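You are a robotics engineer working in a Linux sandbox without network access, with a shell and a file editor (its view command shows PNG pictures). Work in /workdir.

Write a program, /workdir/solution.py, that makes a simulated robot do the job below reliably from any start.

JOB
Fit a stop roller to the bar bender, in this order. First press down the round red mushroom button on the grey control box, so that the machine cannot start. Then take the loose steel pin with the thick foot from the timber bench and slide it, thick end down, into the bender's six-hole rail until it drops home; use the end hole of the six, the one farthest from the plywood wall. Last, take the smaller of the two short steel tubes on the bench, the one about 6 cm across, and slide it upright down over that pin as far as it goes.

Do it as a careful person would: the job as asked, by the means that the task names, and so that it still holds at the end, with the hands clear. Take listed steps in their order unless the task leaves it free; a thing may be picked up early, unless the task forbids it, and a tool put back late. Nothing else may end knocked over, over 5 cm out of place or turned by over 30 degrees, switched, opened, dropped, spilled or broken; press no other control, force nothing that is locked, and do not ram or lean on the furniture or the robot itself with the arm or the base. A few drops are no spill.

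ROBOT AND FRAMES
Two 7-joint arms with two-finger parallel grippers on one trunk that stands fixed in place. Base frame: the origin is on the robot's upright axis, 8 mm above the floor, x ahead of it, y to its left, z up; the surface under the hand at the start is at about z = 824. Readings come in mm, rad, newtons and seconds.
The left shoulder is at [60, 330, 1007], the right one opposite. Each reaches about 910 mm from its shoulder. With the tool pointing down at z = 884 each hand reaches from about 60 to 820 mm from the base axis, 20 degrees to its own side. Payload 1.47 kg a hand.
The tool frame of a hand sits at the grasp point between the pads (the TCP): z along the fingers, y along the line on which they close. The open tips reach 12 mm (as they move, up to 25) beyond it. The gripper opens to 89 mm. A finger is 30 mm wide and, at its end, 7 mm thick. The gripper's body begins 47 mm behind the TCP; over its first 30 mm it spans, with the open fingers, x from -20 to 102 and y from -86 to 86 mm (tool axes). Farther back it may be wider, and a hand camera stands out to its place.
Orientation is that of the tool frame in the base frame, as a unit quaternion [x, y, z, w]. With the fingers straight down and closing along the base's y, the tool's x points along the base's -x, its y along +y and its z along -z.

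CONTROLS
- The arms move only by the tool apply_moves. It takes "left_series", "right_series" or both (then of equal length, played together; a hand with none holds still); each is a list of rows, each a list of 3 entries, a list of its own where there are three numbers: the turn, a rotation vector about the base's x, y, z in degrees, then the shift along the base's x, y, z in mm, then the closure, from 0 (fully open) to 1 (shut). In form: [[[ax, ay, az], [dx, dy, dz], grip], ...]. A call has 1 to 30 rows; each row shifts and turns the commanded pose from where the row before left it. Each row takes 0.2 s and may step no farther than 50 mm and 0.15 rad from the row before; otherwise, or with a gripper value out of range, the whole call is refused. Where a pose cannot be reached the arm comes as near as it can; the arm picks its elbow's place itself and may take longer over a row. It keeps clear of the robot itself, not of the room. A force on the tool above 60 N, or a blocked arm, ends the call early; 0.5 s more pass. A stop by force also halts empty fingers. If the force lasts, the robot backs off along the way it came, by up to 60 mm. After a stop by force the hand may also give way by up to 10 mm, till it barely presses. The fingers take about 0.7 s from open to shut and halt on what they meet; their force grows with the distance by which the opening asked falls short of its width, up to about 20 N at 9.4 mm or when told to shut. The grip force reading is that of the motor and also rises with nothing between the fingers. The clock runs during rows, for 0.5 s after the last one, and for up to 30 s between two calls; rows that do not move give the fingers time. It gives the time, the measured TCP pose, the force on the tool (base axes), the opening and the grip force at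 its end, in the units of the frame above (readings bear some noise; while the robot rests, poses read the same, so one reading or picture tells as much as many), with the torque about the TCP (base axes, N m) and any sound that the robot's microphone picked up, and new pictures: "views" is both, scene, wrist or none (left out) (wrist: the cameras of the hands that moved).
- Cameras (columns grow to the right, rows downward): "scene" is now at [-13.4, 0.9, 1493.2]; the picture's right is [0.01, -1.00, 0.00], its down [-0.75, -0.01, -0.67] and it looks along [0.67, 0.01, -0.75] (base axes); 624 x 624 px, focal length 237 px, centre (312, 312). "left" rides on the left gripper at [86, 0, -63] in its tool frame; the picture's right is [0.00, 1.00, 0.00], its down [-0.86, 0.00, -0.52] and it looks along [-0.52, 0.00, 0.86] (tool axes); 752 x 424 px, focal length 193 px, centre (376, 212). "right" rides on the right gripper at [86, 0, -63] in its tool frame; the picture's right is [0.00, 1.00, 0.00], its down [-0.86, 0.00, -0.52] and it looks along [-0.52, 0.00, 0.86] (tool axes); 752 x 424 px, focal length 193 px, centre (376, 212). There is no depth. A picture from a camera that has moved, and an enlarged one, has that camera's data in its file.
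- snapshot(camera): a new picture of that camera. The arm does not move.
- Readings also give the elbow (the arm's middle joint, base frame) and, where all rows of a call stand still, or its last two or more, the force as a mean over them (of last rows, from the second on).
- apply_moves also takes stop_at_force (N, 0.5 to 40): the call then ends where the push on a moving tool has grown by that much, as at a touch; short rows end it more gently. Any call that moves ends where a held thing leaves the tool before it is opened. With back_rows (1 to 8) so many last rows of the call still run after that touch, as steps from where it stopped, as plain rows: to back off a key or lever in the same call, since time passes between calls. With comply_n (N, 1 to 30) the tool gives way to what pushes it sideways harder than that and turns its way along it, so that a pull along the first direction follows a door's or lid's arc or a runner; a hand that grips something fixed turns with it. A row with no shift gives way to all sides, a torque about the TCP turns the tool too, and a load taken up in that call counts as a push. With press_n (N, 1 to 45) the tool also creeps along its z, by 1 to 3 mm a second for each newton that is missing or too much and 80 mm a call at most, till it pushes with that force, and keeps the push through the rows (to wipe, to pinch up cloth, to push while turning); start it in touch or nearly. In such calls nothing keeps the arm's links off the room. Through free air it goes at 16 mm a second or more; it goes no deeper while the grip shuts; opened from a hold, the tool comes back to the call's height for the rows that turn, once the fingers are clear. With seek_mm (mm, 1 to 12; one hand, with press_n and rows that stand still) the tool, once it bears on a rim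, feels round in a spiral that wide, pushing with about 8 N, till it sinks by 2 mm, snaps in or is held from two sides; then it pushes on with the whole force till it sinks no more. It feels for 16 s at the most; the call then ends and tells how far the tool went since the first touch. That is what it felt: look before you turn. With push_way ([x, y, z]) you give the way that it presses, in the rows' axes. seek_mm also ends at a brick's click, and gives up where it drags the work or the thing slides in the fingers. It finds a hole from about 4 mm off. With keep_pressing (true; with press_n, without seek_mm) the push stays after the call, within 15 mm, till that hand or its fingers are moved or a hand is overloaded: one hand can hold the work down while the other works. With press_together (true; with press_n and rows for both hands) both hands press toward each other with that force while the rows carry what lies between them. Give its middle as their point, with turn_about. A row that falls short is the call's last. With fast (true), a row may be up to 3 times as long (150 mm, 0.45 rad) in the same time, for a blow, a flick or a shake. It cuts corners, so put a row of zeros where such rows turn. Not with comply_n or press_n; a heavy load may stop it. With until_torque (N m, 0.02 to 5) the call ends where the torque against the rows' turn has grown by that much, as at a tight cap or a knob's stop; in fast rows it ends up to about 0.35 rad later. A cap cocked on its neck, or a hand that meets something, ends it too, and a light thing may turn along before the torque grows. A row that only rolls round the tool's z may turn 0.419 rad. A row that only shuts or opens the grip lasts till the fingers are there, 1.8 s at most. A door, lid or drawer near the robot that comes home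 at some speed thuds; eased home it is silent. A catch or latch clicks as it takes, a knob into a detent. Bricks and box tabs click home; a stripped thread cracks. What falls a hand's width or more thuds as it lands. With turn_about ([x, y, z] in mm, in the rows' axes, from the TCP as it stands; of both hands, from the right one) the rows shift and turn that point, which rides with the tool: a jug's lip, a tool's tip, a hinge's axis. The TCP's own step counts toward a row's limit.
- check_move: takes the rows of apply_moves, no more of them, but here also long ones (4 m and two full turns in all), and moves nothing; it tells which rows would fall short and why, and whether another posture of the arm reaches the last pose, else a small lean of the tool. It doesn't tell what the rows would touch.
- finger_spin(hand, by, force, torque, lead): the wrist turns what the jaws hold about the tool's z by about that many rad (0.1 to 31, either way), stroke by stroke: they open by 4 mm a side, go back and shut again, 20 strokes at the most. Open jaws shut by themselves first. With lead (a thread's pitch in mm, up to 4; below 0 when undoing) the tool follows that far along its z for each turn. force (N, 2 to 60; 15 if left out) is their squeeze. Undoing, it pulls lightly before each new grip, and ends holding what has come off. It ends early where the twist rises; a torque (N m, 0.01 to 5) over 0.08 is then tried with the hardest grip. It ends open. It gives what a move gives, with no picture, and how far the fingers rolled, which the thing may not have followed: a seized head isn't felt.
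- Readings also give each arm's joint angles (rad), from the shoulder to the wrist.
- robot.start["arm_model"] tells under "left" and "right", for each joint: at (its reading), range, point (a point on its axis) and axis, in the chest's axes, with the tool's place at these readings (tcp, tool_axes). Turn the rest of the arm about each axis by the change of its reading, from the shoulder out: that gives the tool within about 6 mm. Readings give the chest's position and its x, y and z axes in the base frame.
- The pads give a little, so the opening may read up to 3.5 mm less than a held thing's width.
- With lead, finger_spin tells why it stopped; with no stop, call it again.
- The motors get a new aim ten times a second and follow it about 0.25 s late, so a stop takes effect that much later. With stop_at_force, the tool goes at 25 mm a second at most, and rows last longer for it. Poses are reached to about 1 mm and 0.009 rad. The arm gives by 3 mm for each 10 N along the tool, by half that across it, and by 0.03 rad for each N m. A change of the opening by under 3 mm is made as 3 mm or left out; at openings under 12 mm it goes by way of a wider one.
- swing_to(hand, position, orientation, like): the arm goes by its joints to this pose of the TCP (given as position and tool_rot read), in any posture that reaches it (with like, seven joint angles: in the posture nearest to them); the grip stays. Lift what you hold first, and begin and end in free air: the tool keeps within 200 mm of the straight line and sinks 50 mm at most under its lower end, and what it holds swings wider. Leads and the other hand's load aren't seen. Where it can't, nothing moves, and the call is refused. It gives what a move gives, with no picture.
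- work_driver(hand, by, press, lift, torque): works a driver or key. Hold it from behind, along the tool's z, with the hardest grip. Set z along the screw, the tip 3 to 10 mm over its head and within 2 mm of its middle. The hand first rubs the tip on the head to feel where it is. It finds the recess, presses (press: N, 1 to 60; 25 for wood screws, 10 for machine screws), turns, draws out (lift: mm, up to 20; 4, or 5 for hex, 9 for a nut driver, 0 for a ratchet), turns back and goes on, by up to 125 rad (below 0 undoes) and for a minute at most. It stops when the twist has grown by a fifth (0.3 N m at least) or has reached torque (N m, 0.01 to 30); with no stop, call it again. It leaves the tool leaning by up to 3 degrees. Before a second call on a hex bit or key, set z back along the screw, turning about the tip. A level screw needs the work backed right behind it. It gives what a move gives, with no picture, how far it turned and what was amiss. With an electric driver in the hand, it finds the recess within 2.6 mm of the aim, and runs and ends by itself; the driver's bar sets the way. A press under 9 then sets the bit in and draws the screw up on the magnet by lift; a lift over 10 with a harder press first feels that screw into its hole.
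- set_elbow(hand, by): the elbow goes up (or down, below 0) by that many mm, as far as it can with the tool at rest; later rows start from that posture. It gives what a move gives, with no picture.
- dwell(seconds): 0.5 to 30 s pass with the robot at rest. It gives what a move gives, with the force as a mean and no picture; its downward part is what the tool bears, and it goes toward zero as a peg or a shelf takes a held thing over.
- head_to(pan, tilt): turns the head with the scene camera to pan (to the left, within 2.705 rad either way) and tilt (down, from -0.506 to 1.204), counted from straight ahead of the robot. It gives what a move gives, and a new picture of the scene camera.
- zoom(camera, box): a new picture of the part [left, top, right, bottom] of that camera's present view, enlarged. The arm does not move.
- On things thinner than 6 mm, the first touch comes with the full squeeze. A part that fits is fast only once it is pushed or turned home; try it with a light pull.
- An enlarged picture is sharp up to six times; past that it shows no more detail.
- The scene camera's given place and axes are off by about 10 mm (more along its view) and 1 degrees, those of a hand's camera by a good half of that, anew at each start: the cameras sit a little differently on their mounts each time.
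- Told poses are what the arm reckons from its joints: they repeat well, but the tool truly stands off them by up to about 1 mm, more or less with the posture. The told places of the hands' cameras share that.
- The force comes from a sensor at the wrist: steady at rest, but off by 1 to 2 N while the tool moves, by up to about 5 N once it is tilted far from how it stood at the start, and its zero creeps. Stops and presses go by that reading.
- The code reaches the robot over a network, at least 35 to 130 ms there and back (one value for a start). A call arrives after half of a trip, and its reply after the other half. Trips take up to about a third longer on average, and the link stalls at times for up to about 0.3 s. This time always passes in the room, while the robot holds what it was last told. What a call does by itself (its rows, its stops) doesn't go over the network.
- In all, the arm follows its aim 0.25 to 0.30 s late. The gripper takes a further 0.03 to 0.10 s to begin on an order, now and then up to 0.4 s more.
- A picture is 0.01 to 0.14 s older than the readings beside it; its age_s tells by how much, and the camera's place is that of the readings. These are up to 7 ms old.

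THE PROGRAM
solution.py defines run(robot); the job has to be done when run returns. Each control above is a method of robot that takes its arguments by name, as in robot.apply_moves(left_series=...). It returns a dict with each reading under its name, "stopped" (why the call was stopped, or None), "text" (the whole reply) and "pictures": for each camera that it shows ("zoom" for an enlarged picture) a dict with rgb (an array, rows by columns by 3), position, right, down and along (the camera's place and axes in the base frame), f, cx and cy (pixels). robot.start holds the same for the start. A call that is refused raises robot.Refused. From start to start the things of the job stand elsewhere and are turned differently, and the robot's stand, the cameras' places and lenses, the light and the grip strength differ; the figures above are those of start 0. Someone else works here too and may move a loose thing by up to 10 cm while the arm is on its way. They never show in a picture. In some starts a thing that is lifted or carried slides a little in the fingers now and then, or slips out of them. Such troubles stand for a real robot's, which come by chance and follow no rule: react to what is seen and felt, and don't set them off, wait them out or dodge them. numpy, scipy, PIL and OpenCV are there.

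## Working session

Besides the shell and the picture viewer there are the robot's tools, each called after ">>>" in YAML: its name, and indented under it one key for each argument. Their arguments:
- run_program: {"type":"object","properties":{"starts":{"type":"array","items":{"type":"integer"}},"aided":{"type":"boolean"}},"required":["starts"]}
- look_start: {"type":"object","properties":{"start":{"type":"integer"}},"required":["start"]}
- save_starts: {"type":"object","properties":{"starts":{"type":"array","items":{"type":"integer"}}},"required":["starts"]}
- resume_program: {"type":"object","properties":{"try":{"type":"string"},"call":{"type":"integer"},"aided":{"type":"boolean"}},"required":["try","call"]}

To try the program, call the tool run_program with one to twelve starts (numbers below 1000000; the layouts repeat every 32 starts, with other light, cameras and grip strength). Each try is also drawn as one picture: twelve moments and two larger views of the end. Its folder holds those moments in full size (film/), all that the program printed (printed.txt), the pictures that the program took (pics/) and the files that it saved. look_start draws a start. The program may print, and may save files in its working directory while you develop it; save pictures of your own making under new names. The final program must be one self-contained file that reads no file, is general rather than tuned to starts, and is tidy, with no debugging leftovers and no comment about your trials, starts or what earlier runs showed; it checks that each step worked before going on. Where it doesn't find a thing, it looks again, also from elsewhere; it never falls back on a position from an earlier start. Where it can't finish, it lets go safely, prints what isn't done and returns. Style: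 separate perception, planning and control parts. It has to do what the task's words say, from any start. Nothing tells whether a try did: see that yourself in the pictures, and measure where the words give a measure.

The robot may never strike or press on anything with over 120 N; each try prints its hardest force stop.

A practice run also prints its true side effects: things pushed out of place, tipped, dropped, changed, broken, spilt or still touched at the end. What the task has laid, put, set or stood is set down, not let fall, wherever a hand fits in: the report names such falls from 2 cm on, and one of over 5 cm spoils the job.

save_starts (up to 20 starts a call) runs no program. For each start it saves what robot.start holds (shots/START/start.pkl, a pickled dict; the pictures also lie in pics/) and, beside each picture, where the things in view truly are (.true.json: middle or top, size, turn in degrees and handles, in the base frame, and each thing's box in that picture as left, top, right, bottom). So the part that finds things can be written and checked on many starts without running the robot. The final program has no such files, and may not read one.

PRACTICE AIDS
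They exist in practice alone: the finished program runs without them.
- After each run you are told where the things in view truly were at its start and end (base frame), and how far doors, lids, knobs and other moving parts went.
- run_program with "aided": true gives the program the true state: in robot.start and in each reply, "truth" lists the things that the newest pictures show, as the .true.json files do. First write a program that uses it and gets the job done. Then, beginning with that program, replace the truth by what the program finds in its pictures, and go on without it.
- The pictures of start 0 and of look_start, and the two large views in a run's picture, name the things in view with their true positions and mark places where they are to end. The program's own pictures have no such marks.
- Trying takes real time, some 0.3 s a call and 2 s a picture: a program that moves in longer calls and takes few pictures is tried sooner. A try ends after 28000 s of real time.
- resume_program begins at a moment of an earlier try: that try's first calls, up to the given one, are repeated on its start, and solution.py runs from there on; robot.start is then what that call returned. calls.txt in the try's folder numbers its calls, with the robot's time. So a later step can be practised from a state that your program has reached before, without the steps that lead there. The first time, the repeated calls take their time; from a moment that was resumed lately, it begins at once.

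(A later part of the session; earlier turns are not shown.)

```bash
cd /workdir && cat build.sh && wc -l src/*.py && cat src/a_head.py src/b_perception.py
```

```text
cat src/a_*.py src/b_*.py src/c_*.py src/d_*.py "$@" > solution.py; python3 -m py_compile solution.py
   49 src/a_head.py
  455 src/b_perception.py
  265 src/c_planning.py
  500 src/d_control.py
 1269 total
"""Fits a stop roller to the bar bender: emergency stop, then the pin, then the tube.

Lengths are in mm, forces in N and angles in degrees; places are in the base frame.
"""
import itertools
from dataclasses import dataclass, replace

import cv2
import numpy as np
from scipy.optimize import least_squares, minimize
from scipy.spatial.transform import Rotation

UP = np.array([0.0, 0.0, 1.0])


class Trouble(Exception):
    """A step that cannot be completed."""


def unit(vector):
    return vector / np.linalg.norm(vector, axis=-1, keepdims=True)


def direction(heading):
    return np.array([np.cos(np.radians(heading)), np.sin(np.radians(heading)), 0.0])


def heading_of(vector):
    return np.degrees(np.arctan2(vector[1], vector[0]))


def at_height(point, z):
    return np.array([point[0], point[1], z], float)


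def plan_distance(a, b):
    return np.linalg.norm((a - b)[..., :2], axis=-1)


@dataclass
class Pose:
    """A place and an orientation of the tool."""
    position: np.ndarray
    rotation: Rotation


def finger_reach(opening):
    """How far the finger tips stand out beyond the grasp point at this opening."""
    return np.interp(opening, [0, 25, 40, 65, 89], [24.5, 25, 24, 20, 12])


# ----------------------------------------------------------------------------- perception

@dataclass(frozen=True)
class Solid:
    """A turned part, described by the edges that it shows.

    rings: (level along the axis, radius, face, flank); a ring is seen whole from the side
    that its face looks to (+1, -1, 0 for none), and its near half if it borders a flank.
    flanks: (from level, to level, radius) of the cylindrical stretches.
    """
    name: str
    radius: float
    length: float
    grip_radius: float = 0.0
    grip_depth: float = 0.0
    weight: float = 0.0
    bore: float = 0.0
    rings: tuple = ()
    flanks: tuple = ()

    def scaled(self, across, along):
        return replace(
            self, radius=self.radius * across, length=self.length * along,
            grip_radius=self.grip_radius * across, bore=self.bore * across,
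            rings=tuple((h * along, r * across, *sight) for h, r, *sight in self.rings),
            flanks=tuple((a * along, b * along, r * across) for a, b, r in self.flanks))


PIN = Solid("pin", 24, 120, 20, 25, 14,
            rings=((120, 18, 1, True), (118, 20, 1, True), (60, 20, 0, True), (56, 24, 0, True),
                   (2, 24, -1, True)),
            flanks=((2, 56, 24), (60, 118, 20)))
TUBE = Solid("tube", 32, 56.5, 32, 19, 7.5, bore=21,
             rings=((55.5, 21, 1, False), (56.5, 22, 1, False), (56.5, 30, 1, True),
                    (54.5, 32, 1, True), (1, 21, -1, False), (0, 22, -1, False),
                    (0, 30, -1, False), (2, 32, -1, True)),
             flanks=((2, 54.5, 32),))
HOLE = Solid("hole", 25, 0, rings=((0, 25, 1, False),))
BUTTON = Solid("button", 20, 4, rings=((0, 20, 1, True),))
BAR = Solid("bar", 6, 200, flanks=((0, 100, 6), (100, 200, 6)))
BOX_HEIGHT, BUTTON_RIM, RAIL_HEIGHT = 85, 115, 18.5    # above the bench top
HOLE_DEPTH, SHANK_LENGTH = 50, 62                       # the pin's and the tube's way down
BARS_HEIGHT = 42                                        # top bar above the rail

# The least edge match that counts as seen: partly hidden, close by, from afar, lying.
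PARTIAL_MATCH, CLOSE_MATCH, FAR_MATCH, LYING_MATCH = 0.23, 0.30, 0.34, 0.39


@dataclass
class Thing:
    """A solid at a place: the middle of its foot, and its axis from foot to top."""
    solid: Solid
    foot: np.ndarray
    axis: np.ndarray
    score: float = 0.0

    @property
    def top(self):
        return self.foot + self.solid.length * self.axis

    @property
    def middle(self):
        return (self.foot + self.top) / 2

    @property
    def stands(self):
        return self.axis[2] > 0.7

    def carried(self, old, new):
        """The thing after the tool that holds it has gone from one pose to another."""
        turn = new.rotation * old.rotation.inv()
        return replace(self, foot=new.position + turn.apply(self.foot - old.position),
                       axis=turn.apply(self.axis))


@dataclass
class Seat:
    """Where a thing's foot enters its fit, and how far it then goes down."""
    mouth: np.ndarray
    travel: float

    def depth(self, thing):
        return self.mouth[2] - thing.foot[2]

    def holds(self, thing):
        return thing is not None and self.depth(thing) > self.travel - 4.5


class View:
    """A picture from the hand camera, with the camera's place and its edges."""

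    def __init__(self, picture, tool, opening, mount):
        self.rgb = np.asarray(picture["rgb"], np.float32)
        self.f = picture["f"]
        self.centre = np.array([picture["cx"], picture["cy"]]) - 0.5
        self.tool, self.opening = tool, opening
        self.told_position = np.array(picture["position"], float)
        axes = np.column_stack([picture[name] for name in ("right", "down", "along")])
        self.told_axes = Rotation.from_matrix(axes).as_matrix()
        self.remount(mount)

    def remount(self, mount):
        """Applies the camera's shift and turn on its mount."""
        self.position = self.told_position + self.told_axes @ mount[:3]
        self.axes = self.told_axes @ Rotation.from_rotvec(mount[3:]).as_matrix()
        self.clear = self._clear_of_gripper()
        self._fields = {}

    def project(self, points):
        local = (points - self.position) @ self.axes
        return self.centre + self.f * local[..., :2] / np.maximum(local[..., 2:], 1.0)

    def sample(self, image, pixels):
        """Values of an image at pixels (rows by columns by 2), zero outside it."""
        return cv2.remap(image, np.clip(pixels, -9, 9999).astype(np.float32), None,
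                         cv2.INTER_LINEAR)

    def edges(self, spread):
        """Per pixel: edge strength times the doubled angle's cosine and sine, and clearness.

        With no spread the edges stay peaked, for measuring; with a spread (pixels), weak
        and strong edges count alike and are widened, for searching.
        """
        if spread not in self._fields:
            tone = cv2.GaussianBlur(np.log(self.rgb + 12), (0, 0), 1.0)
            gx, gy = (cv2.Scharr(tone, -1, *order, scale=1 / 32) for order in ((1, 0), (0, 1)))
            xx, yy, xy = (gx * gx).mean(2), (gy * gy).mean(2), (gx * gy).mean(2)
            strength = np.sqrt(xx + yy) + 1e-6
            floor = np.median(strength) + 0.002
            if spread:
                scale = 1 / (strength ** 2 + (1.5 * floor) ** 2)
            else:
                scale = 1 / (strength * (cv2.dilate(strength, np.ones((7, 7))) + 2 * floor))
            field = np.dstack([(xx - yy) * scale, 2 * xy * scale, np.ones_like(xx)])
            field *= self.clear[..., None]
            self._fields[spread] = cv2.GaussianBlur(field, (0, 0), spread) if spread else field
        return self._fields[spread]

    def _clear_of_gripper(self):
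        clear = np.ones(self.rgb.shape[:2], np.float32)
        half, tip = self.opening / 2, finger_reach(self.opening) + 2
        finger = [(half - 1, tip), (half + 10, tip), (half - 1, -30), (half + 18, -30)]
        link = [(half - 3, -25), (half + 22, -25), (half - 30, -62), (half + 30, -62)]
        body = [(0, -45), (90, -45), (0, -85), (90, -85)]
        for side, section in itertools.product((1, -1), (finger, link, body)):
            corners = [(x, side * y, z) for x in (-18, 18) for y, z in section]
            pixels = self.project(self.tool.position + self.tool.rotation.apply(corners))
            cv2.fillConvexPoly(clear, cv2.convexHull(pixels.astype(np.int32)), 0)
        return clear


def plane_grid(area, z, step):
    """Points that cover an area (x from, x to, y from, y to) at one height."""
    x, y = np.meshgrid(np.arange(area[0], area[1], step, dtype=float),
                       np.arange(area[2], area[3], step, dtype=float), indexing="ij")
    return np.dstack([x, y, np.full_like(x, z)])


def around(point, reach):
    return point[0] - reach, point[0] + reach, point[1] - reach, point[1] + reach


def landmarks(view, z):
    """Rays (camera axes), rough places and descriptors of marks on the work surfaces."""
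    grid = plane_grid(around(view.position, 540), z, 1.5)
    pixels = view.project(grid)
    steep = plan_distance(grid, view.position) < 1.7 * (view.position[2] - z)
    usable = ((view.sample(view.clear, pixels) > 0.99) & steep).astype(np.float32)
    tone = view.sample(np.log(view.rgb.mean(2) + 12), pixels)

    def smooth(image):
        return cv2.GaussianBlur(image, (0, 0), 12)

    detail = (tone - smooth(tone * usable) / (smooth(usable) + 1e-6)) * usable
    detail /= np.sqrt(smooth(detail ** 2) + 0.04 ** 2)
    image = np.clip(128 + 45 * detail, 0, 255).astype(np.uint8)
    sift = cv2.SIFT_create(3000, enable_precise_upscale=True)
    found = sift.detect(image, cv2.erode(usable.astype(np.uint8), np.ones((13, 13))))
    upright = {k.pt: cv2.KeyPoint(*k.pt, k.size, 0, k.response, k.octave)
               for k in found if k.size < 20}
    if len(upright) < 10:
        raise Trouble("the hand camera shows no detail")
    keys, descriptors = sift.compute(image, list(upright.values()))
    places = grid[0, 0] + 1.5 * np.array([(k.pt[1], k.pt[0], 0) for k in keys])
    rays = unit((places - view.position) @ view.axes)
    return rays, places, np.sqrt(descriptors / (descriptors.sum(1, keepdims=True) + 1e-6))


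def matched_rays(views, z):
    """For each mark seen twice: the two views' numbers and the two rays."""
    marks = [landmarks(view, z) for view in views]
    pairs, rays = [], []
    for i, j in itertools.combinations(range(len(views)), 2):
        (rays_i, places_i, looks_i), (rays_j, places_j, looks_j) = marks[i], marks[j]
        unlike = np.sqrt(np.maximum(2 - 2 * looks_i @ looks_j.T, 0))
        for k in (0, 1):
            unlike[np.abs(np.subtract.outer(places_i[:, k], places_j[:, k])) > 110] = 9
        best = unlike.argmin(1)
        first, second = np.partition(unlike, 1, axis=1)[:, :2].T
        mutual = unlike.argmin(0)[best] == np.arange(len(best))
        good = mutual & (first < 0.8 * second) & (first < 0.5)
        pairs += [(i, j)] * good.sum()
        rays.append(np.stack([rays_i[good], rays_j[best[good]]], axis=1))
    return np.array(pairs, int).reshape(-1, 2), np.concatenate(rays)


def calibrate(views, rough_z):
    """Finds how the camera sits on its mount, and the height of the bench top."""
    pairs, rays = matched_rays(views, rough_z)
    told_positions = np.array([view.told_position for view in views])
    told_axes = np.array([view.told_axes for view in views])

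    def triangulate(mount):
        eyes = (told_positions + told_axes @ mount[:3])[pairs]
        axes = (told_axes @ Rotation.from_rotvec(mount[3:]).as_matrix())[pairs]
        a, b = np.einsum("nkij,nkj->kni", axes, rays)
        normal, base = np.cross(a, b), eyes[:, 1] - eyes[:, 0]
        square = (normal ** 2).sum(1) + 1e-9
        depth = (np.cross(base, b) * normal).sum(1) / square
        return (base * normal).sum(1) / np.sqrt(square), eyes[:, 0] + a * depth[:, None]

    spread = np.array([6, 6, 6, 0.01, 0.01, 0.01])
    mount = np.zeros(6)
    for tolerance in (6, 2, 1):
        mount = least_squares(lambda m: np.r_[triangulate(m)[0], 0.3 * m / spread], mount,
                              loss="cauchy", f_scale=tolerance, x_scale=spread).x
    misses, points = triangulate(mount)
    heights = points[np.abs(misses) < 1.5, 2]
    if len(heights) < 150:
        raise Trouble("the hand camera's pictures do not fit together")
    levels = np.arange(rough_z - 60, rough_z + 60, 0.25)
    return mount, levels[np.exp(-np.subtract.outer(levels, heights) ** 2 / 6).sum(1).argmax()]


def outline(solid, feet, axis, eye, count):
    """Points, tangents (as long as their piece of edge) and visibility of a solid's edges."""
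    level = ((eye - feet) @ axis)[:, None]
    radial = eye - feet - level * axis + 1e-6
    distance = np.linalg.norm(radial, axis=1, keepdims=True)
    near = (radial / distance)[:, None]
    aside = np.cross(axis, near)
    angles = (np.arange(count) + 0.5) * 2 * np.pi / count
    cos, sin = np.cos(angles)[:, None], np.sin(angles)[:, None]
    points, tangents, visible = [], [], []
    for height, radius, face, flank in solid.rings:
        points.append(height * axis + radius * (cos * near + sin * aside))
        tangents.append((cos * aside - sin * near) * (2 * np.pi * radius / count))
        visible.append((face * (level - height) > 0) | (flank & (cos.T > radius / distance)))
        if radius == solid.bore:
            share = solid.length / np.maximum(np.abs(level - height), 1)
            at_other_end = np.hypot((1 - share) * radius * cos.T + share * distance,
                                    (1 - share) * radius * sin.T)
            visible[-1] |= (share < 1) & (at_other_end < radius)
    pieces = count // 4
    for (low, high, radius), side in itertools.product(solid.flanks, (1, -1)):
        grazing = np.minimum(radius / distance, 1)[:, None]
        heights = low + (high - low) * (np.arange(pieces)[:, None] + 0.5) / pieces
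        points.append(heights * axis
                      + radius * (grazing * near + side * np.sqrt(1 - grazing ** 2) * aside))
        tangents.append(np.broadcast_to(axis * (high - low) / pieces, points[-1].shape))
        visible.append(np.repeat(distance > 1.3 * radius, pieces, axis=1))
    return feet[:, None] + np.hstack(points), np.hstack(tangents), np.hstack(visible)


def edge_match(views, solid, feet, axis, slack, count=20):
    """How well the pictures' edges bear out the solid at each of these places (up to 1).

    slack is how far (mm) an edge may lie off and still count; 0 asks for the exact place.
    """
    total, weight = np.zeros(len(feet)), np.zeros(len(feet))
    for view in views:
        span = np.linalg.norm(feet.mean(0) + solid.length * axis - view.position)
        field = view.edges(max(round(slack * view.f / span), 1) / 2 if slack else 0)
        for part in np.array_split(np.arange(len(feet)), len(feet) // 1000 + 1):
            points, tangents, visible = outline(solid, feet[part], axis, view.position, count)
            pixels = view.project(points)
            du, dv = np.moveaxis(view.project(points + 0.01 * tangents) - pixels, 2, 0) * 100
            square = du * du + dv * dv + 1e-9
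            depth = np.maximum((points - view.position) @ view.axes[:, 2], 0)
            length = visible * np.sqrt(square) * depth / view.f
            cos, sin, clear = np.moveaxis(view.sample(field, pixels), 2, 0)
            total[part] += (length * (cos * (dv * dv - du * du) - 2 * sin * du * dv) / square).sum(1)
            weight[part] += (length * clear).sum(1)
    return total / (weight + len(views) * solid.radius)


def peaks(grid, scores, apart, count):
    """The best places of a grid, no two of them close together, with their scores."""
    places, scores = grid.reshape(-1, 3), scores.ravel().copy()
    found = []
    for _ in range(count):
        best = scores.argmax()
        found.append((places[best], scores[best]))
        scores[plan_distance(places, places[best]) < apart] = -1
    return found


def search(views, solid, area, z, axis=UP, step=3.0, count=1):
    """The likeliest places of a solid whose foot is at height z within an area."""
    grid = plane_grid(area, z, step)
    scores = edge_match(views, solid, grid.reshape(-1, 3), axis, step, 16)
    return [Thing(solid, foot, axis, score)
            for foot, score in peaks(grid, scores, 1.5 * solid.radius, count)]


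def refine(views, thing, free, hinge=UP):
    """Fits a thing to the pictures' edges.

    free names what may change: x, y, z (place), a (turn about the hinge), r, l (size).
    """
    length = max(thing.solid.length, 1)

    def changed(values):
        d = {**dict.fromkeys("xyzarl", 0.0), **dict(zip(free, values))}
        solid = thing.solid.scaled(1 + 0.5 * d["r"] / thing.solid.radius, 1 + d["l"] / length)
        axis = unit(thing.axis + 2 * d["a"] * np.cross(hinge, thing.axis) / length)
        top = thing.top + [d["x"], d["y"], d["z"]] + d["l"] * thing.axis
        return Thing(solid, top - solid.length * axis, axis)

    def misfit(values, slack):
        trial = changed(values)
        match = edge_match(views, trial.solid, trial.foot[None], trial.axis, slack, 72)[0]
        return 1e-4 * values @ values - match

    values = np.zeros(len(free))
    for slack, step in ((2.0, 2.0), (0, 0.7), (0, -0.5)):
        simplex = values + np.vstack([np.zeros(len(free)), step * np.eye(len(free))])
        values = minimize(misfit, values, args=(slack,), method="Nelder-Mead",
                          options={"initial_simplex": simplex, "xatol": 0.05, "fatol": 1e-3}).x
    return replace(changed(values), score=-misfit(values, 1.0))


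def redness(views, grid):
    """How red the places of a grid look, on the mean over the views that show them."""
    total, weight = 0, 0
    for view in views:
        red, green, blue = np.moveaxis(view.rgb, 2, 0)
        share = (red - np.maximum(green, blue)) / (red + 15)
        pixels = view.project(grid)
        total = total + view.sample(np.clip((share - 0.33) * 6, 0, 1) * view.clear, pixels)
        weight = weight + view.sample(view.clear, pixels)
    return total / (weight + 0.5)


def find_controls(views, area, bench_z):
    """The middle of the mushroom button's top, and the way along the box to the mains switch.

    Both are red; the button is the one with a round rim high above the lid.
    """
    grid = plane_grid(area, bench_z + BUTTON_RIM, 3.0)
    red = cv2.GaussianBlur(redness(views, grid), (0, 0), 3)
    rim = edge_match(views, BUTTON, grid.reshape(-1, 3), UP, 4.0).reshape(red.shape)
    (place, score), = peaks(grid, red * rim, 40, 1)
    if score < 0.1:
        return None
    button = refine(views, Thing(BUTTON, place, UP), "xyzr")
    grid = plane_grid(around(place, 240), bench_z + BOX_HEIGHT + 26, 3.0)
    red = cv2.GaussianBlur(redness(views, grid), (0, 0), 4)
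    (switch, score), = peaks(grid, red * (np.abs(plan_distance(grid, place) - 180) < 35), 40, 1)
    if score < 0.2:
        return None
    return button.top, unit(at_height(switch - button.top, 0))


def find_rail(views, area, bench_z):
    """The end hole on the robot's side of a row of six, and the way along the row to the wall."""
    holes = [hole for hole in search(views, HOLE, area, bench_z + RAIL_HEIGHT, step=4, count=14)
             if hole.score > 0.25]
    rows = []
    for first, last in itertools.permutations(holes, 2):
        way = unit(last.foot - first.foot)
        row = [hole for hole in holes
               if abs(np.cross(way, hole.foot - first.foot)[2]) < 7
               and (hole.foot - first.foot) @ (last.foot - hole.foot) >= 0]
        gaps = np.diff(sorted(hole.foot @ way for hole in row))
        if way[0] > 0 and len(row) == 6 and gaps.min() > 50 and np.sort(gaps)[-2] < 85:
            rows.append((sum(hole.score for hole in row), first, way))
    if not rows:
        return None
    _, hole, way = max(rows, key=lambda row: row[0])
    return refine(views, hole, "xyz"), way


def find_bars(views, hole):
    """The top one of the bent bars that lie across the bender beside the hole."""
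    offsets = np.arange(36.0, 90.0, 1.5)[:, None]
    best = None
    for heading in range(0, 360, 2):
        axis = direction(heading)
        feet = hole.foot + BARS_HEIGHT * UP - 30 * axis + np.vstack([offsets, -offsets]) * np.cross(UP, axis)
        scores = edge_match(views, BAR, feet, axis, 2.0, 32)
        if best is None or scores.max() > best.score:
            best = Thing(BAR, feet[scores.argmax()], axis, scores.max())
    return best


def find_standing(views, solid, area, levels, plausible):
    """The solid where it stands upright on one of the levels within an area, or None."""
    found = [thing for z in levels for thing in search(views, solid, area, z, count=2)
             if plausible(thing) and thing.score > FAR_MATCH]
    return max(found, key=lambda thing: thing.score, default=None)


def find_lying(views, last, area, z, plausible):
    """A thing where it lies on its side at one level within an area, or None.

    From above, a short part looks much the same lengthwise and crosswise, so the way that it
    was last taken to lie counts a little less.
    """
    solid = last.solid
    rough = [thing for heading in range(0, 180 if solid.bore else 360, 12)
             for thing in search(views, solid, area, z + solid.radius, direction(heading), 4, 3)
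             if plausible(thing)]
    rough.sort(key=lambda thing: -thing.score)
    found = [refine(views, thing, "xya") for thing in rough[:10]]
    return max((thing for thing in found if thing.score > LYING_MATCH), default=None,
               key=lambda thing: thing.score - 0.08 * abs(thing.axis @ last.axis))


def confirm(view, thing, reach, least):
    """The thing as a close view shows it near where it should be, or None if it is not there."""
    rough, = search([view], thing.solid, around(thing.foot, reach), thing.foot[2], thing.axis, 1.5)
    seen = refine([view], rough, "xy")
    return seen if seen.score > least and plan_distance(seen.foot, thing.foot) < reach + 2 else None


def track_in_hand(view, thing, widest_swing):
    """A held thing after it may have slid or swung in the fingers, or None if it is not seen."""
    tool, hinge = view.tool, view.tool.rotation.apply([0, 1, 0])

    def best_with(swing):
        turn = Rotation.from_rotvec(np.radians(swing) * hinge)
        trial = thing.carried(tool, Pose(tool.position, turn * tool.rotation))
        feet = np.array([trial.foot + a * np.cross(hinge, trial.axis) + b * trial.axis
                         for a in range(-12, 13, 2) for b in range(-34, 13, 2)])
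        scores = edge_match([view], thing.solid, feet, trial.axis, 2.0, 40)
        return Thing(thing.solid, feet[scores.argmax()], trial.axis, scores.max())

    slid = refine([view], best_with(0), "xyz")
    swung = max(map(best_with, range(-widest_swing, widest_swing + 1, 3)),
                key=lambda option: option.score)
    swung = refine([view], swung, "xyza", hinge)
    swing = np.degrees(np.arccos(min(swung.axis @ thing.axis, 1)))
    seen = swung if swing > 0.8 and swung.score > slid.score + 0.01 + 0.001 * swing else slid
    return seen if seen.score > PARTIAL_MATCH else None


def find_on_seat(views, solid, seat):
    """The solid where it stands in or on its seat, however deep, or None if it is not there."""
    feet = seat.mouth - np.arange(-3, seat.travel + 6, 1.5)[:, None] * UP
    best = edge_match(views, solid, feet, UP, 2.0, 40).argmax()
    seen = refine(views, Thing(solid, feet[best], UP), "xyz")
    return seen if seen.score > PARTIAL_MATCH and plan_distance(seen.foot, seat.mouth) < 5 else None
```

```bash
cd /workdir && cat src/c_planning.py
```

```text
# ------------------------------------------------------------------------------- planning

LONGEST_STRETCH = 640    # shoulder to wrist
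USUAL_LEAN = 25          # the hand camera then looks nearly straight down
FINGER_ROOM = 12         # left on each side of a thing while the fingers pass it
HOVER = 50               # grasp point over a thing's top for a close look
HEADROOM = 175           # grasp point over the bench on empty trips
BENCH_EDGE = 178         # from the rail's middle
CHANNEL_DEPTH = 48       # the bender's deck beside the rail, under the bench top
CARRY_GAP = 17           # carried things pass this far over what they have to clear


def attitude(heading, lean):
    """Tool orientation with the camera's side towards heading and the tips leaning that way."""
    return Rotation.from_euler("ZYX", [heading, -lean, 180], degrees=True)


def tool_heading(pose):
    return heading_of(np.cross(UP, pose.rotation.apply([0, 1, 0])))


def shifted(pose, shift):
    return Pose(pose.position + shift, pose.rotation)


def wrist_state(shoulder, pose):
    """The stretch from shoulder to wrist, and the tool's heading as the wrist's roll has it."""
    fingers = pose.rotation.apply(UP)
    flange = pose.position - 247 * fingers - shoulder
    along = flange @ fingers
    stretch = np.hypot(along, np.linalg.norm(flange - along * fingers) - 76)
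    roll = (tool_heading(pose) - heading_of(flange) + 180) % 360 - 180
    return stretch, roll, heading_of(flange) + roll


def within_reach(shoulder, pose):
    stretch, roll, _ = wrist_state(shoulder, pose)
    return 230 < stretch < LONGEST_STRETCH and abs(roll) < 176


def path_poses(shoulder, start, goal, step, turn_step=0.145):
    """Poses that ease from start to goal, turning the way that the wrist allows."""
    spin = np.radians(wrist_state(shoulder, goal)[2] - wrist_state(shoulder, start)[2]) * UP
    tilt = ((Rotation.from_rotvec(spin) * start.rotation).inv() * goal.rotation).as_rotvec()
    shift = goal.position - start.position
    steps = max(np.linalg.norm(shift) / step, (abs(spin[2]) + np.linalg.norm(tilt)) / turn_step)
    even = np.linspace(0, 1, int(1.3 * steps) + 2)[1:]
    eased = even + 0.5 * (0.5 - 0.5 * np.cos(np.pi * even) - even)
    return [Pose(start.position + t * shift,
                 Rotation.from_rotvec(t * spin) * start.rotation * Rotation.from_rotvec(t * tilt))
            for t in eased]


@dataclass
class Block:
    """An obstacle: a rectangle in plan, grown by a radius, from the ground up to its top."""
    centre: np.ndarray
    way: np.ndarray
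    half_length: float
    half_width: float
    radius: float
    top: float

    def distance(self, points):
        offset = points - self.centre
        sides = np.stack([np.abs(offset @ self.way) - self.half_length,
                          np.abs(offset @ np.cross(UP, self.way)) - self.half_width])
        gaps = np.stack([np.linalg.norm(np.maximum(sides, 0), axis=0) - self.radius,
                         points[:, 2] - self.top])
        return (np.linalg.norm(np.maximum(gaps, 0), axis=0) + np.minimum(gaps.max(0), 0)).min()


def block_of(thing):
    solid = thing.solid
    if thing.stands:
        return Block(thing.middle, direction(0), 0, 0, solid.radius, thing.top[2])
    return Block(thing.middle, unit(at_height(thing.axis, 0)), solid.length / 2, 0, solid.radius,
                 thing.middle[2] + solid.radius)


@dataclass
class Site:
    """The fixed parts of the workplace, as they were seen."""
    bench_z: float
    button: np.ndarray
    box_way: np.ndarray
    hole: np.ndarray
    rail_way: np.ndarray
    bars: Thing

    @property
    def to_bench(self):
        return np.cross(self.rail_way, UP)

    @property
    def fitting_heading(self):
        """The hand's heading at the hole: its fingers then open along the bent bars."""
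        away = np.cross(self.bars.axis, UP)
        return heading_of(away * np.sign(away @ (self.hole - self.bars.foot)))

    @property
    def levels(self):
        """The heights of the bench, of the channel between bench and rail, and of the rail."""
        return self.bench_z, self.bench_z - CHANNEL_DEPTH, self.hole[2]

    def on_bench(self, thing):
        return (thing.middle - self.hole) @ self.to_bench > BENCH_EDGE - 13

    def level_under(self, thing):
        bench, channel, rail = self.levels
        if self.on_bench(thing):
            return bench
        return channel if (thing.middle - self.hole) @ self.to_bench > 40 else rail

    def channel_sides(self):
        """The rail and the feed roller."""
        middle = self.hole + 200 * self.rail_way
        return [Block(middle, self.rail_way, 275, 37, 0, self.hole[2]),
                Block(middle + 147 * self.to_bench, self.rail_way, 245, 0, 14, self.bench_z + 12)]

    def obstacles(self):
        """The control box with its knobs, and the bent bars."""
        front = np.cross(UP, self.box_way)
        knobs = self.button + 90 * self.box_way
        return [Block(knobs + 25 * front, self.box_way, 136, 76, 0, self.bench_z + BOX_HEIGHT),
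                Block(knobs, self.box_way, 90, 0, 25, self.button[2]),
                Block(knobs + 65 * front, self.box_way, 90, 0, 13, self.bench_z + BOX_HEIGHT + 15),
                block_of(self.bars)]


def clearance(points, obstacles):
    return min(block.distance(points) for block in obstacles)


def hand_points(pose, opening):
    """Points on the outside of the fingers, the gripper's body, the camera and the wrist."""
    half, tip = opening / 2, finger_reach(opening)
    section = [(half, tip), (half + 8, tip), (half + 11, -10), (half + 17, -28), (half + 28, -40),
               (min(half + 45, 86), -58), (0, -47), (25, -47), (50, -47)]
    points = [(x, y, z) for x in (-16, 0, 16) for y, z in section]
    points += [(x, y, -77) for x in (-40, 40) for y in (0, 30, 60)]
    points += [(x, y, -47) for x in (45, 75, 105) for y in (0, 25)]
    points += [(x, y, z) for x in (-60, 60) for y in (0, 50) for z in (-150, -200, -250)]
    return pose.position + pose.rotation.apply(np.vstack([points, np.multiply(points, (1, -1, 1))]))


def passing_opening(solid):
    return min(2 * (solid.grip_radius + FINGER_ROOM), 88)


def possible_grasps(site, thing):
    """Grasps near a thing's top end: how awkward, the pose, and the thing as it is taken.

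    A lying thing is taken so that the hand can pitch it upright; either end of a tube will do
    for its top.
    """
    if thing.stands:
        place = thing.top - thing.solid.grip_depth * UP
        return [(0.06 * abs(turn) + 0.3 * abs(lean - USUAL_LEAN),
                 Pose(place, attitude(site.fitting_heading + turn, lean)), thing)
                for turn in range(-180, 180, 15) for lean in (10, 18, USUAL_LEAN, 30, 36)]
    ways = [(0, thing, 0, -25)]
    if thing.solid.bore:
        ways += [(0, replace(thing, foot=thing.top, axis=-thing.axis), 0, -25)]
    else:
        ways += [(5, thing, 0, -10), (10, thing, 180, 55), (20, thing, 0, 0)]
    return [(awkward, Pose(at_height(taken.top - 25 * taken.axis, site.bench_z + 32),
                           attitude(heading_of(taken.axis) + turn, lean)), taken)
            for awkward, taken, turn, lean in ways]


def plan_grasp(shoulder, site, thing, obstacles):
    """The reachable grasp that best keeps clear of the neighbours, and the thing as it is taken."""
    options = []
    for awkward, pose, taken in possible_grasps(site, thing):
        above = Pose(at_height(pose.position, site.bench_z + HEADROOM), pose.rotation)
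        if within_reach(shoulder, pose) and within_reach(shoulder, above):
            room = clearance(hand_points(pose, passing_opening(thing.solid)), obstacles)
            stretch, roll, _ = wrist_state(shoulder, above)
            strain = max(stretch - 590, 0) + 8 * max(abs(roll) - 150, 0)
            options.append((awkward + 0.15 * strain - min(room, 20) + 100 * (room < 3), pose, taken))
    if not options:
        raise Trouble(f"the {thing.solid.name} is out of reach")
    return min(options, key=lambda option: option[0])[1:]


def pose_to_stand(tool, thing, foot, heading):
    """The tool pose at which a held thing stands upright with its foot at a place."""
    upright = Rotation.align_vectors(UP, thing.axis)[0]
    spin = heading - tool_heading(Pose(tool.position, upright * tool.rotation))
    turn = Rotation.from_euler("z", spin, degrees=True) * upright
    return Pose(foot + turn.apply(tool.position - thing.foot), turn * tool.rotation)


def tipped(upright, pivot, aside, height, tilt):
    """A pose leant about a pivot along the fingers' closing line, then shifted that way and up."""
    way = direction(tool_heading(upright) + 90)
    turn = Rotation.from_rotvec(np.radians(tilt) * np.cross(UP, way))
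    return Pose(pivot + aside * way + height * UP + turn.apply(upright.position - pivot),
                turn * upright.rotation)


def plan_threading(upright, mouth, solid):
    """Poses that start a close fit whose parts are not quite in line.

    Tipped, the thing dips one side of its rim past the seat's rim (first pose). Lightly
    pressed, it is drawn against that side, which centres it, and is then righted.
    """
    clear, drawn = (4, -5) if solid.bore else (-3.5, 2.5)
    stages = (clear, 0, 9), (clear, -2.5, 9), (drawn, -3, 9), (drawn, -4, -1), (0, -4.5, 0)
    return [tipped(upright, mouth, *stage) for stage in stages]


def plan_crossing(shoulder, site, tool, thing, obstacles, margin, turns):
    """A low and clear way to within a margin of the bench's edge: foot height and end pose.

    The thing ends upright, with the hand at one of the turns from its heading for fitting.
    """
    rim = thing.solid.radius * np.array([direction(a) for a in range(0, 360, 30)])

    def room_between(start, goal):
        return clearance(np.vstack(
            [np.vstack([hand_points(pose, 2 * thing.solid.grip_radius),
                        thing.carried(tool, pose).foot + rim])
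             for pose in path_poses(shoulder, start, goal, 20)]), obstacles)

    options = []
    for rise, out, along, turn in itertools.product((0, 62, 122), (margin, margin + 55),
                                                    range(-90, 121, 30), turns):
        z = site.bench_z + CARRY_GAP + rise
        lifted = shifted(tool, (z - thing.foot[2]) * UP)
        foot = at_height(site.hole + (BENCH_EDGE + out) * site.to_bench + along * site.rail_way, z)
        edge = pose_to_stand(tool, thing, foot, site.fitting_heading + turn)
        end = shifted(edge, 0.4 * (at_height(site.hole, z) - foot))
        wanted = min(room_between(lifted, lifted) - 1, 25)
        lack = max(wanted - min(room_between(lifted, edge), room_between(edge, end)), 0)
        strain = max(wrist_state(shoulder, edge)[0] - 610, 0)
        length = plan_distance(foot, thing.foot) + 2 * plan_distance(foot, site.hole)
        options.append((length + 4 * rise + 60 * lack + 20 * strain + abs(turn), z, edge))
    return min(options, key=lambda option: option[0])[1:]


def plan_press(shoulder, button):
    """The pose at which the shut fingers' lowest edge just meets the button.

    The hand leans well over, so that the wrist cushions the button's snap.
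    """
    rotation = attitude(heading_of(button - shoulder), 45)
    pose = Pose(button - rotation.apply([-13, 0, finger_reach(0)]), rotation)
    if not within_reach(shoulder, pose):
        raise Trouble("the button is out of reach")
    return pose


def plan_look(shoulder, eye, heading):
    """A reachable pose with the hand camera at or near eye, looking down."""
    for retreat, turn in itertools.product(range(0, 400, 20), (0, -30, 30)):
        rotation = attitude(heading + turn, USUAL_LEAN)
        place = eye + retreat * unit(at_height(shoulder + (420, -200, 0) - eye, 0) + 1e-6)
        pose = Pose(place - rotation.apply([86, 0, -63]), rotation)
        if within_reach(shoulder, pose):
            return pose
    raise Trouble("no place to look from")
```

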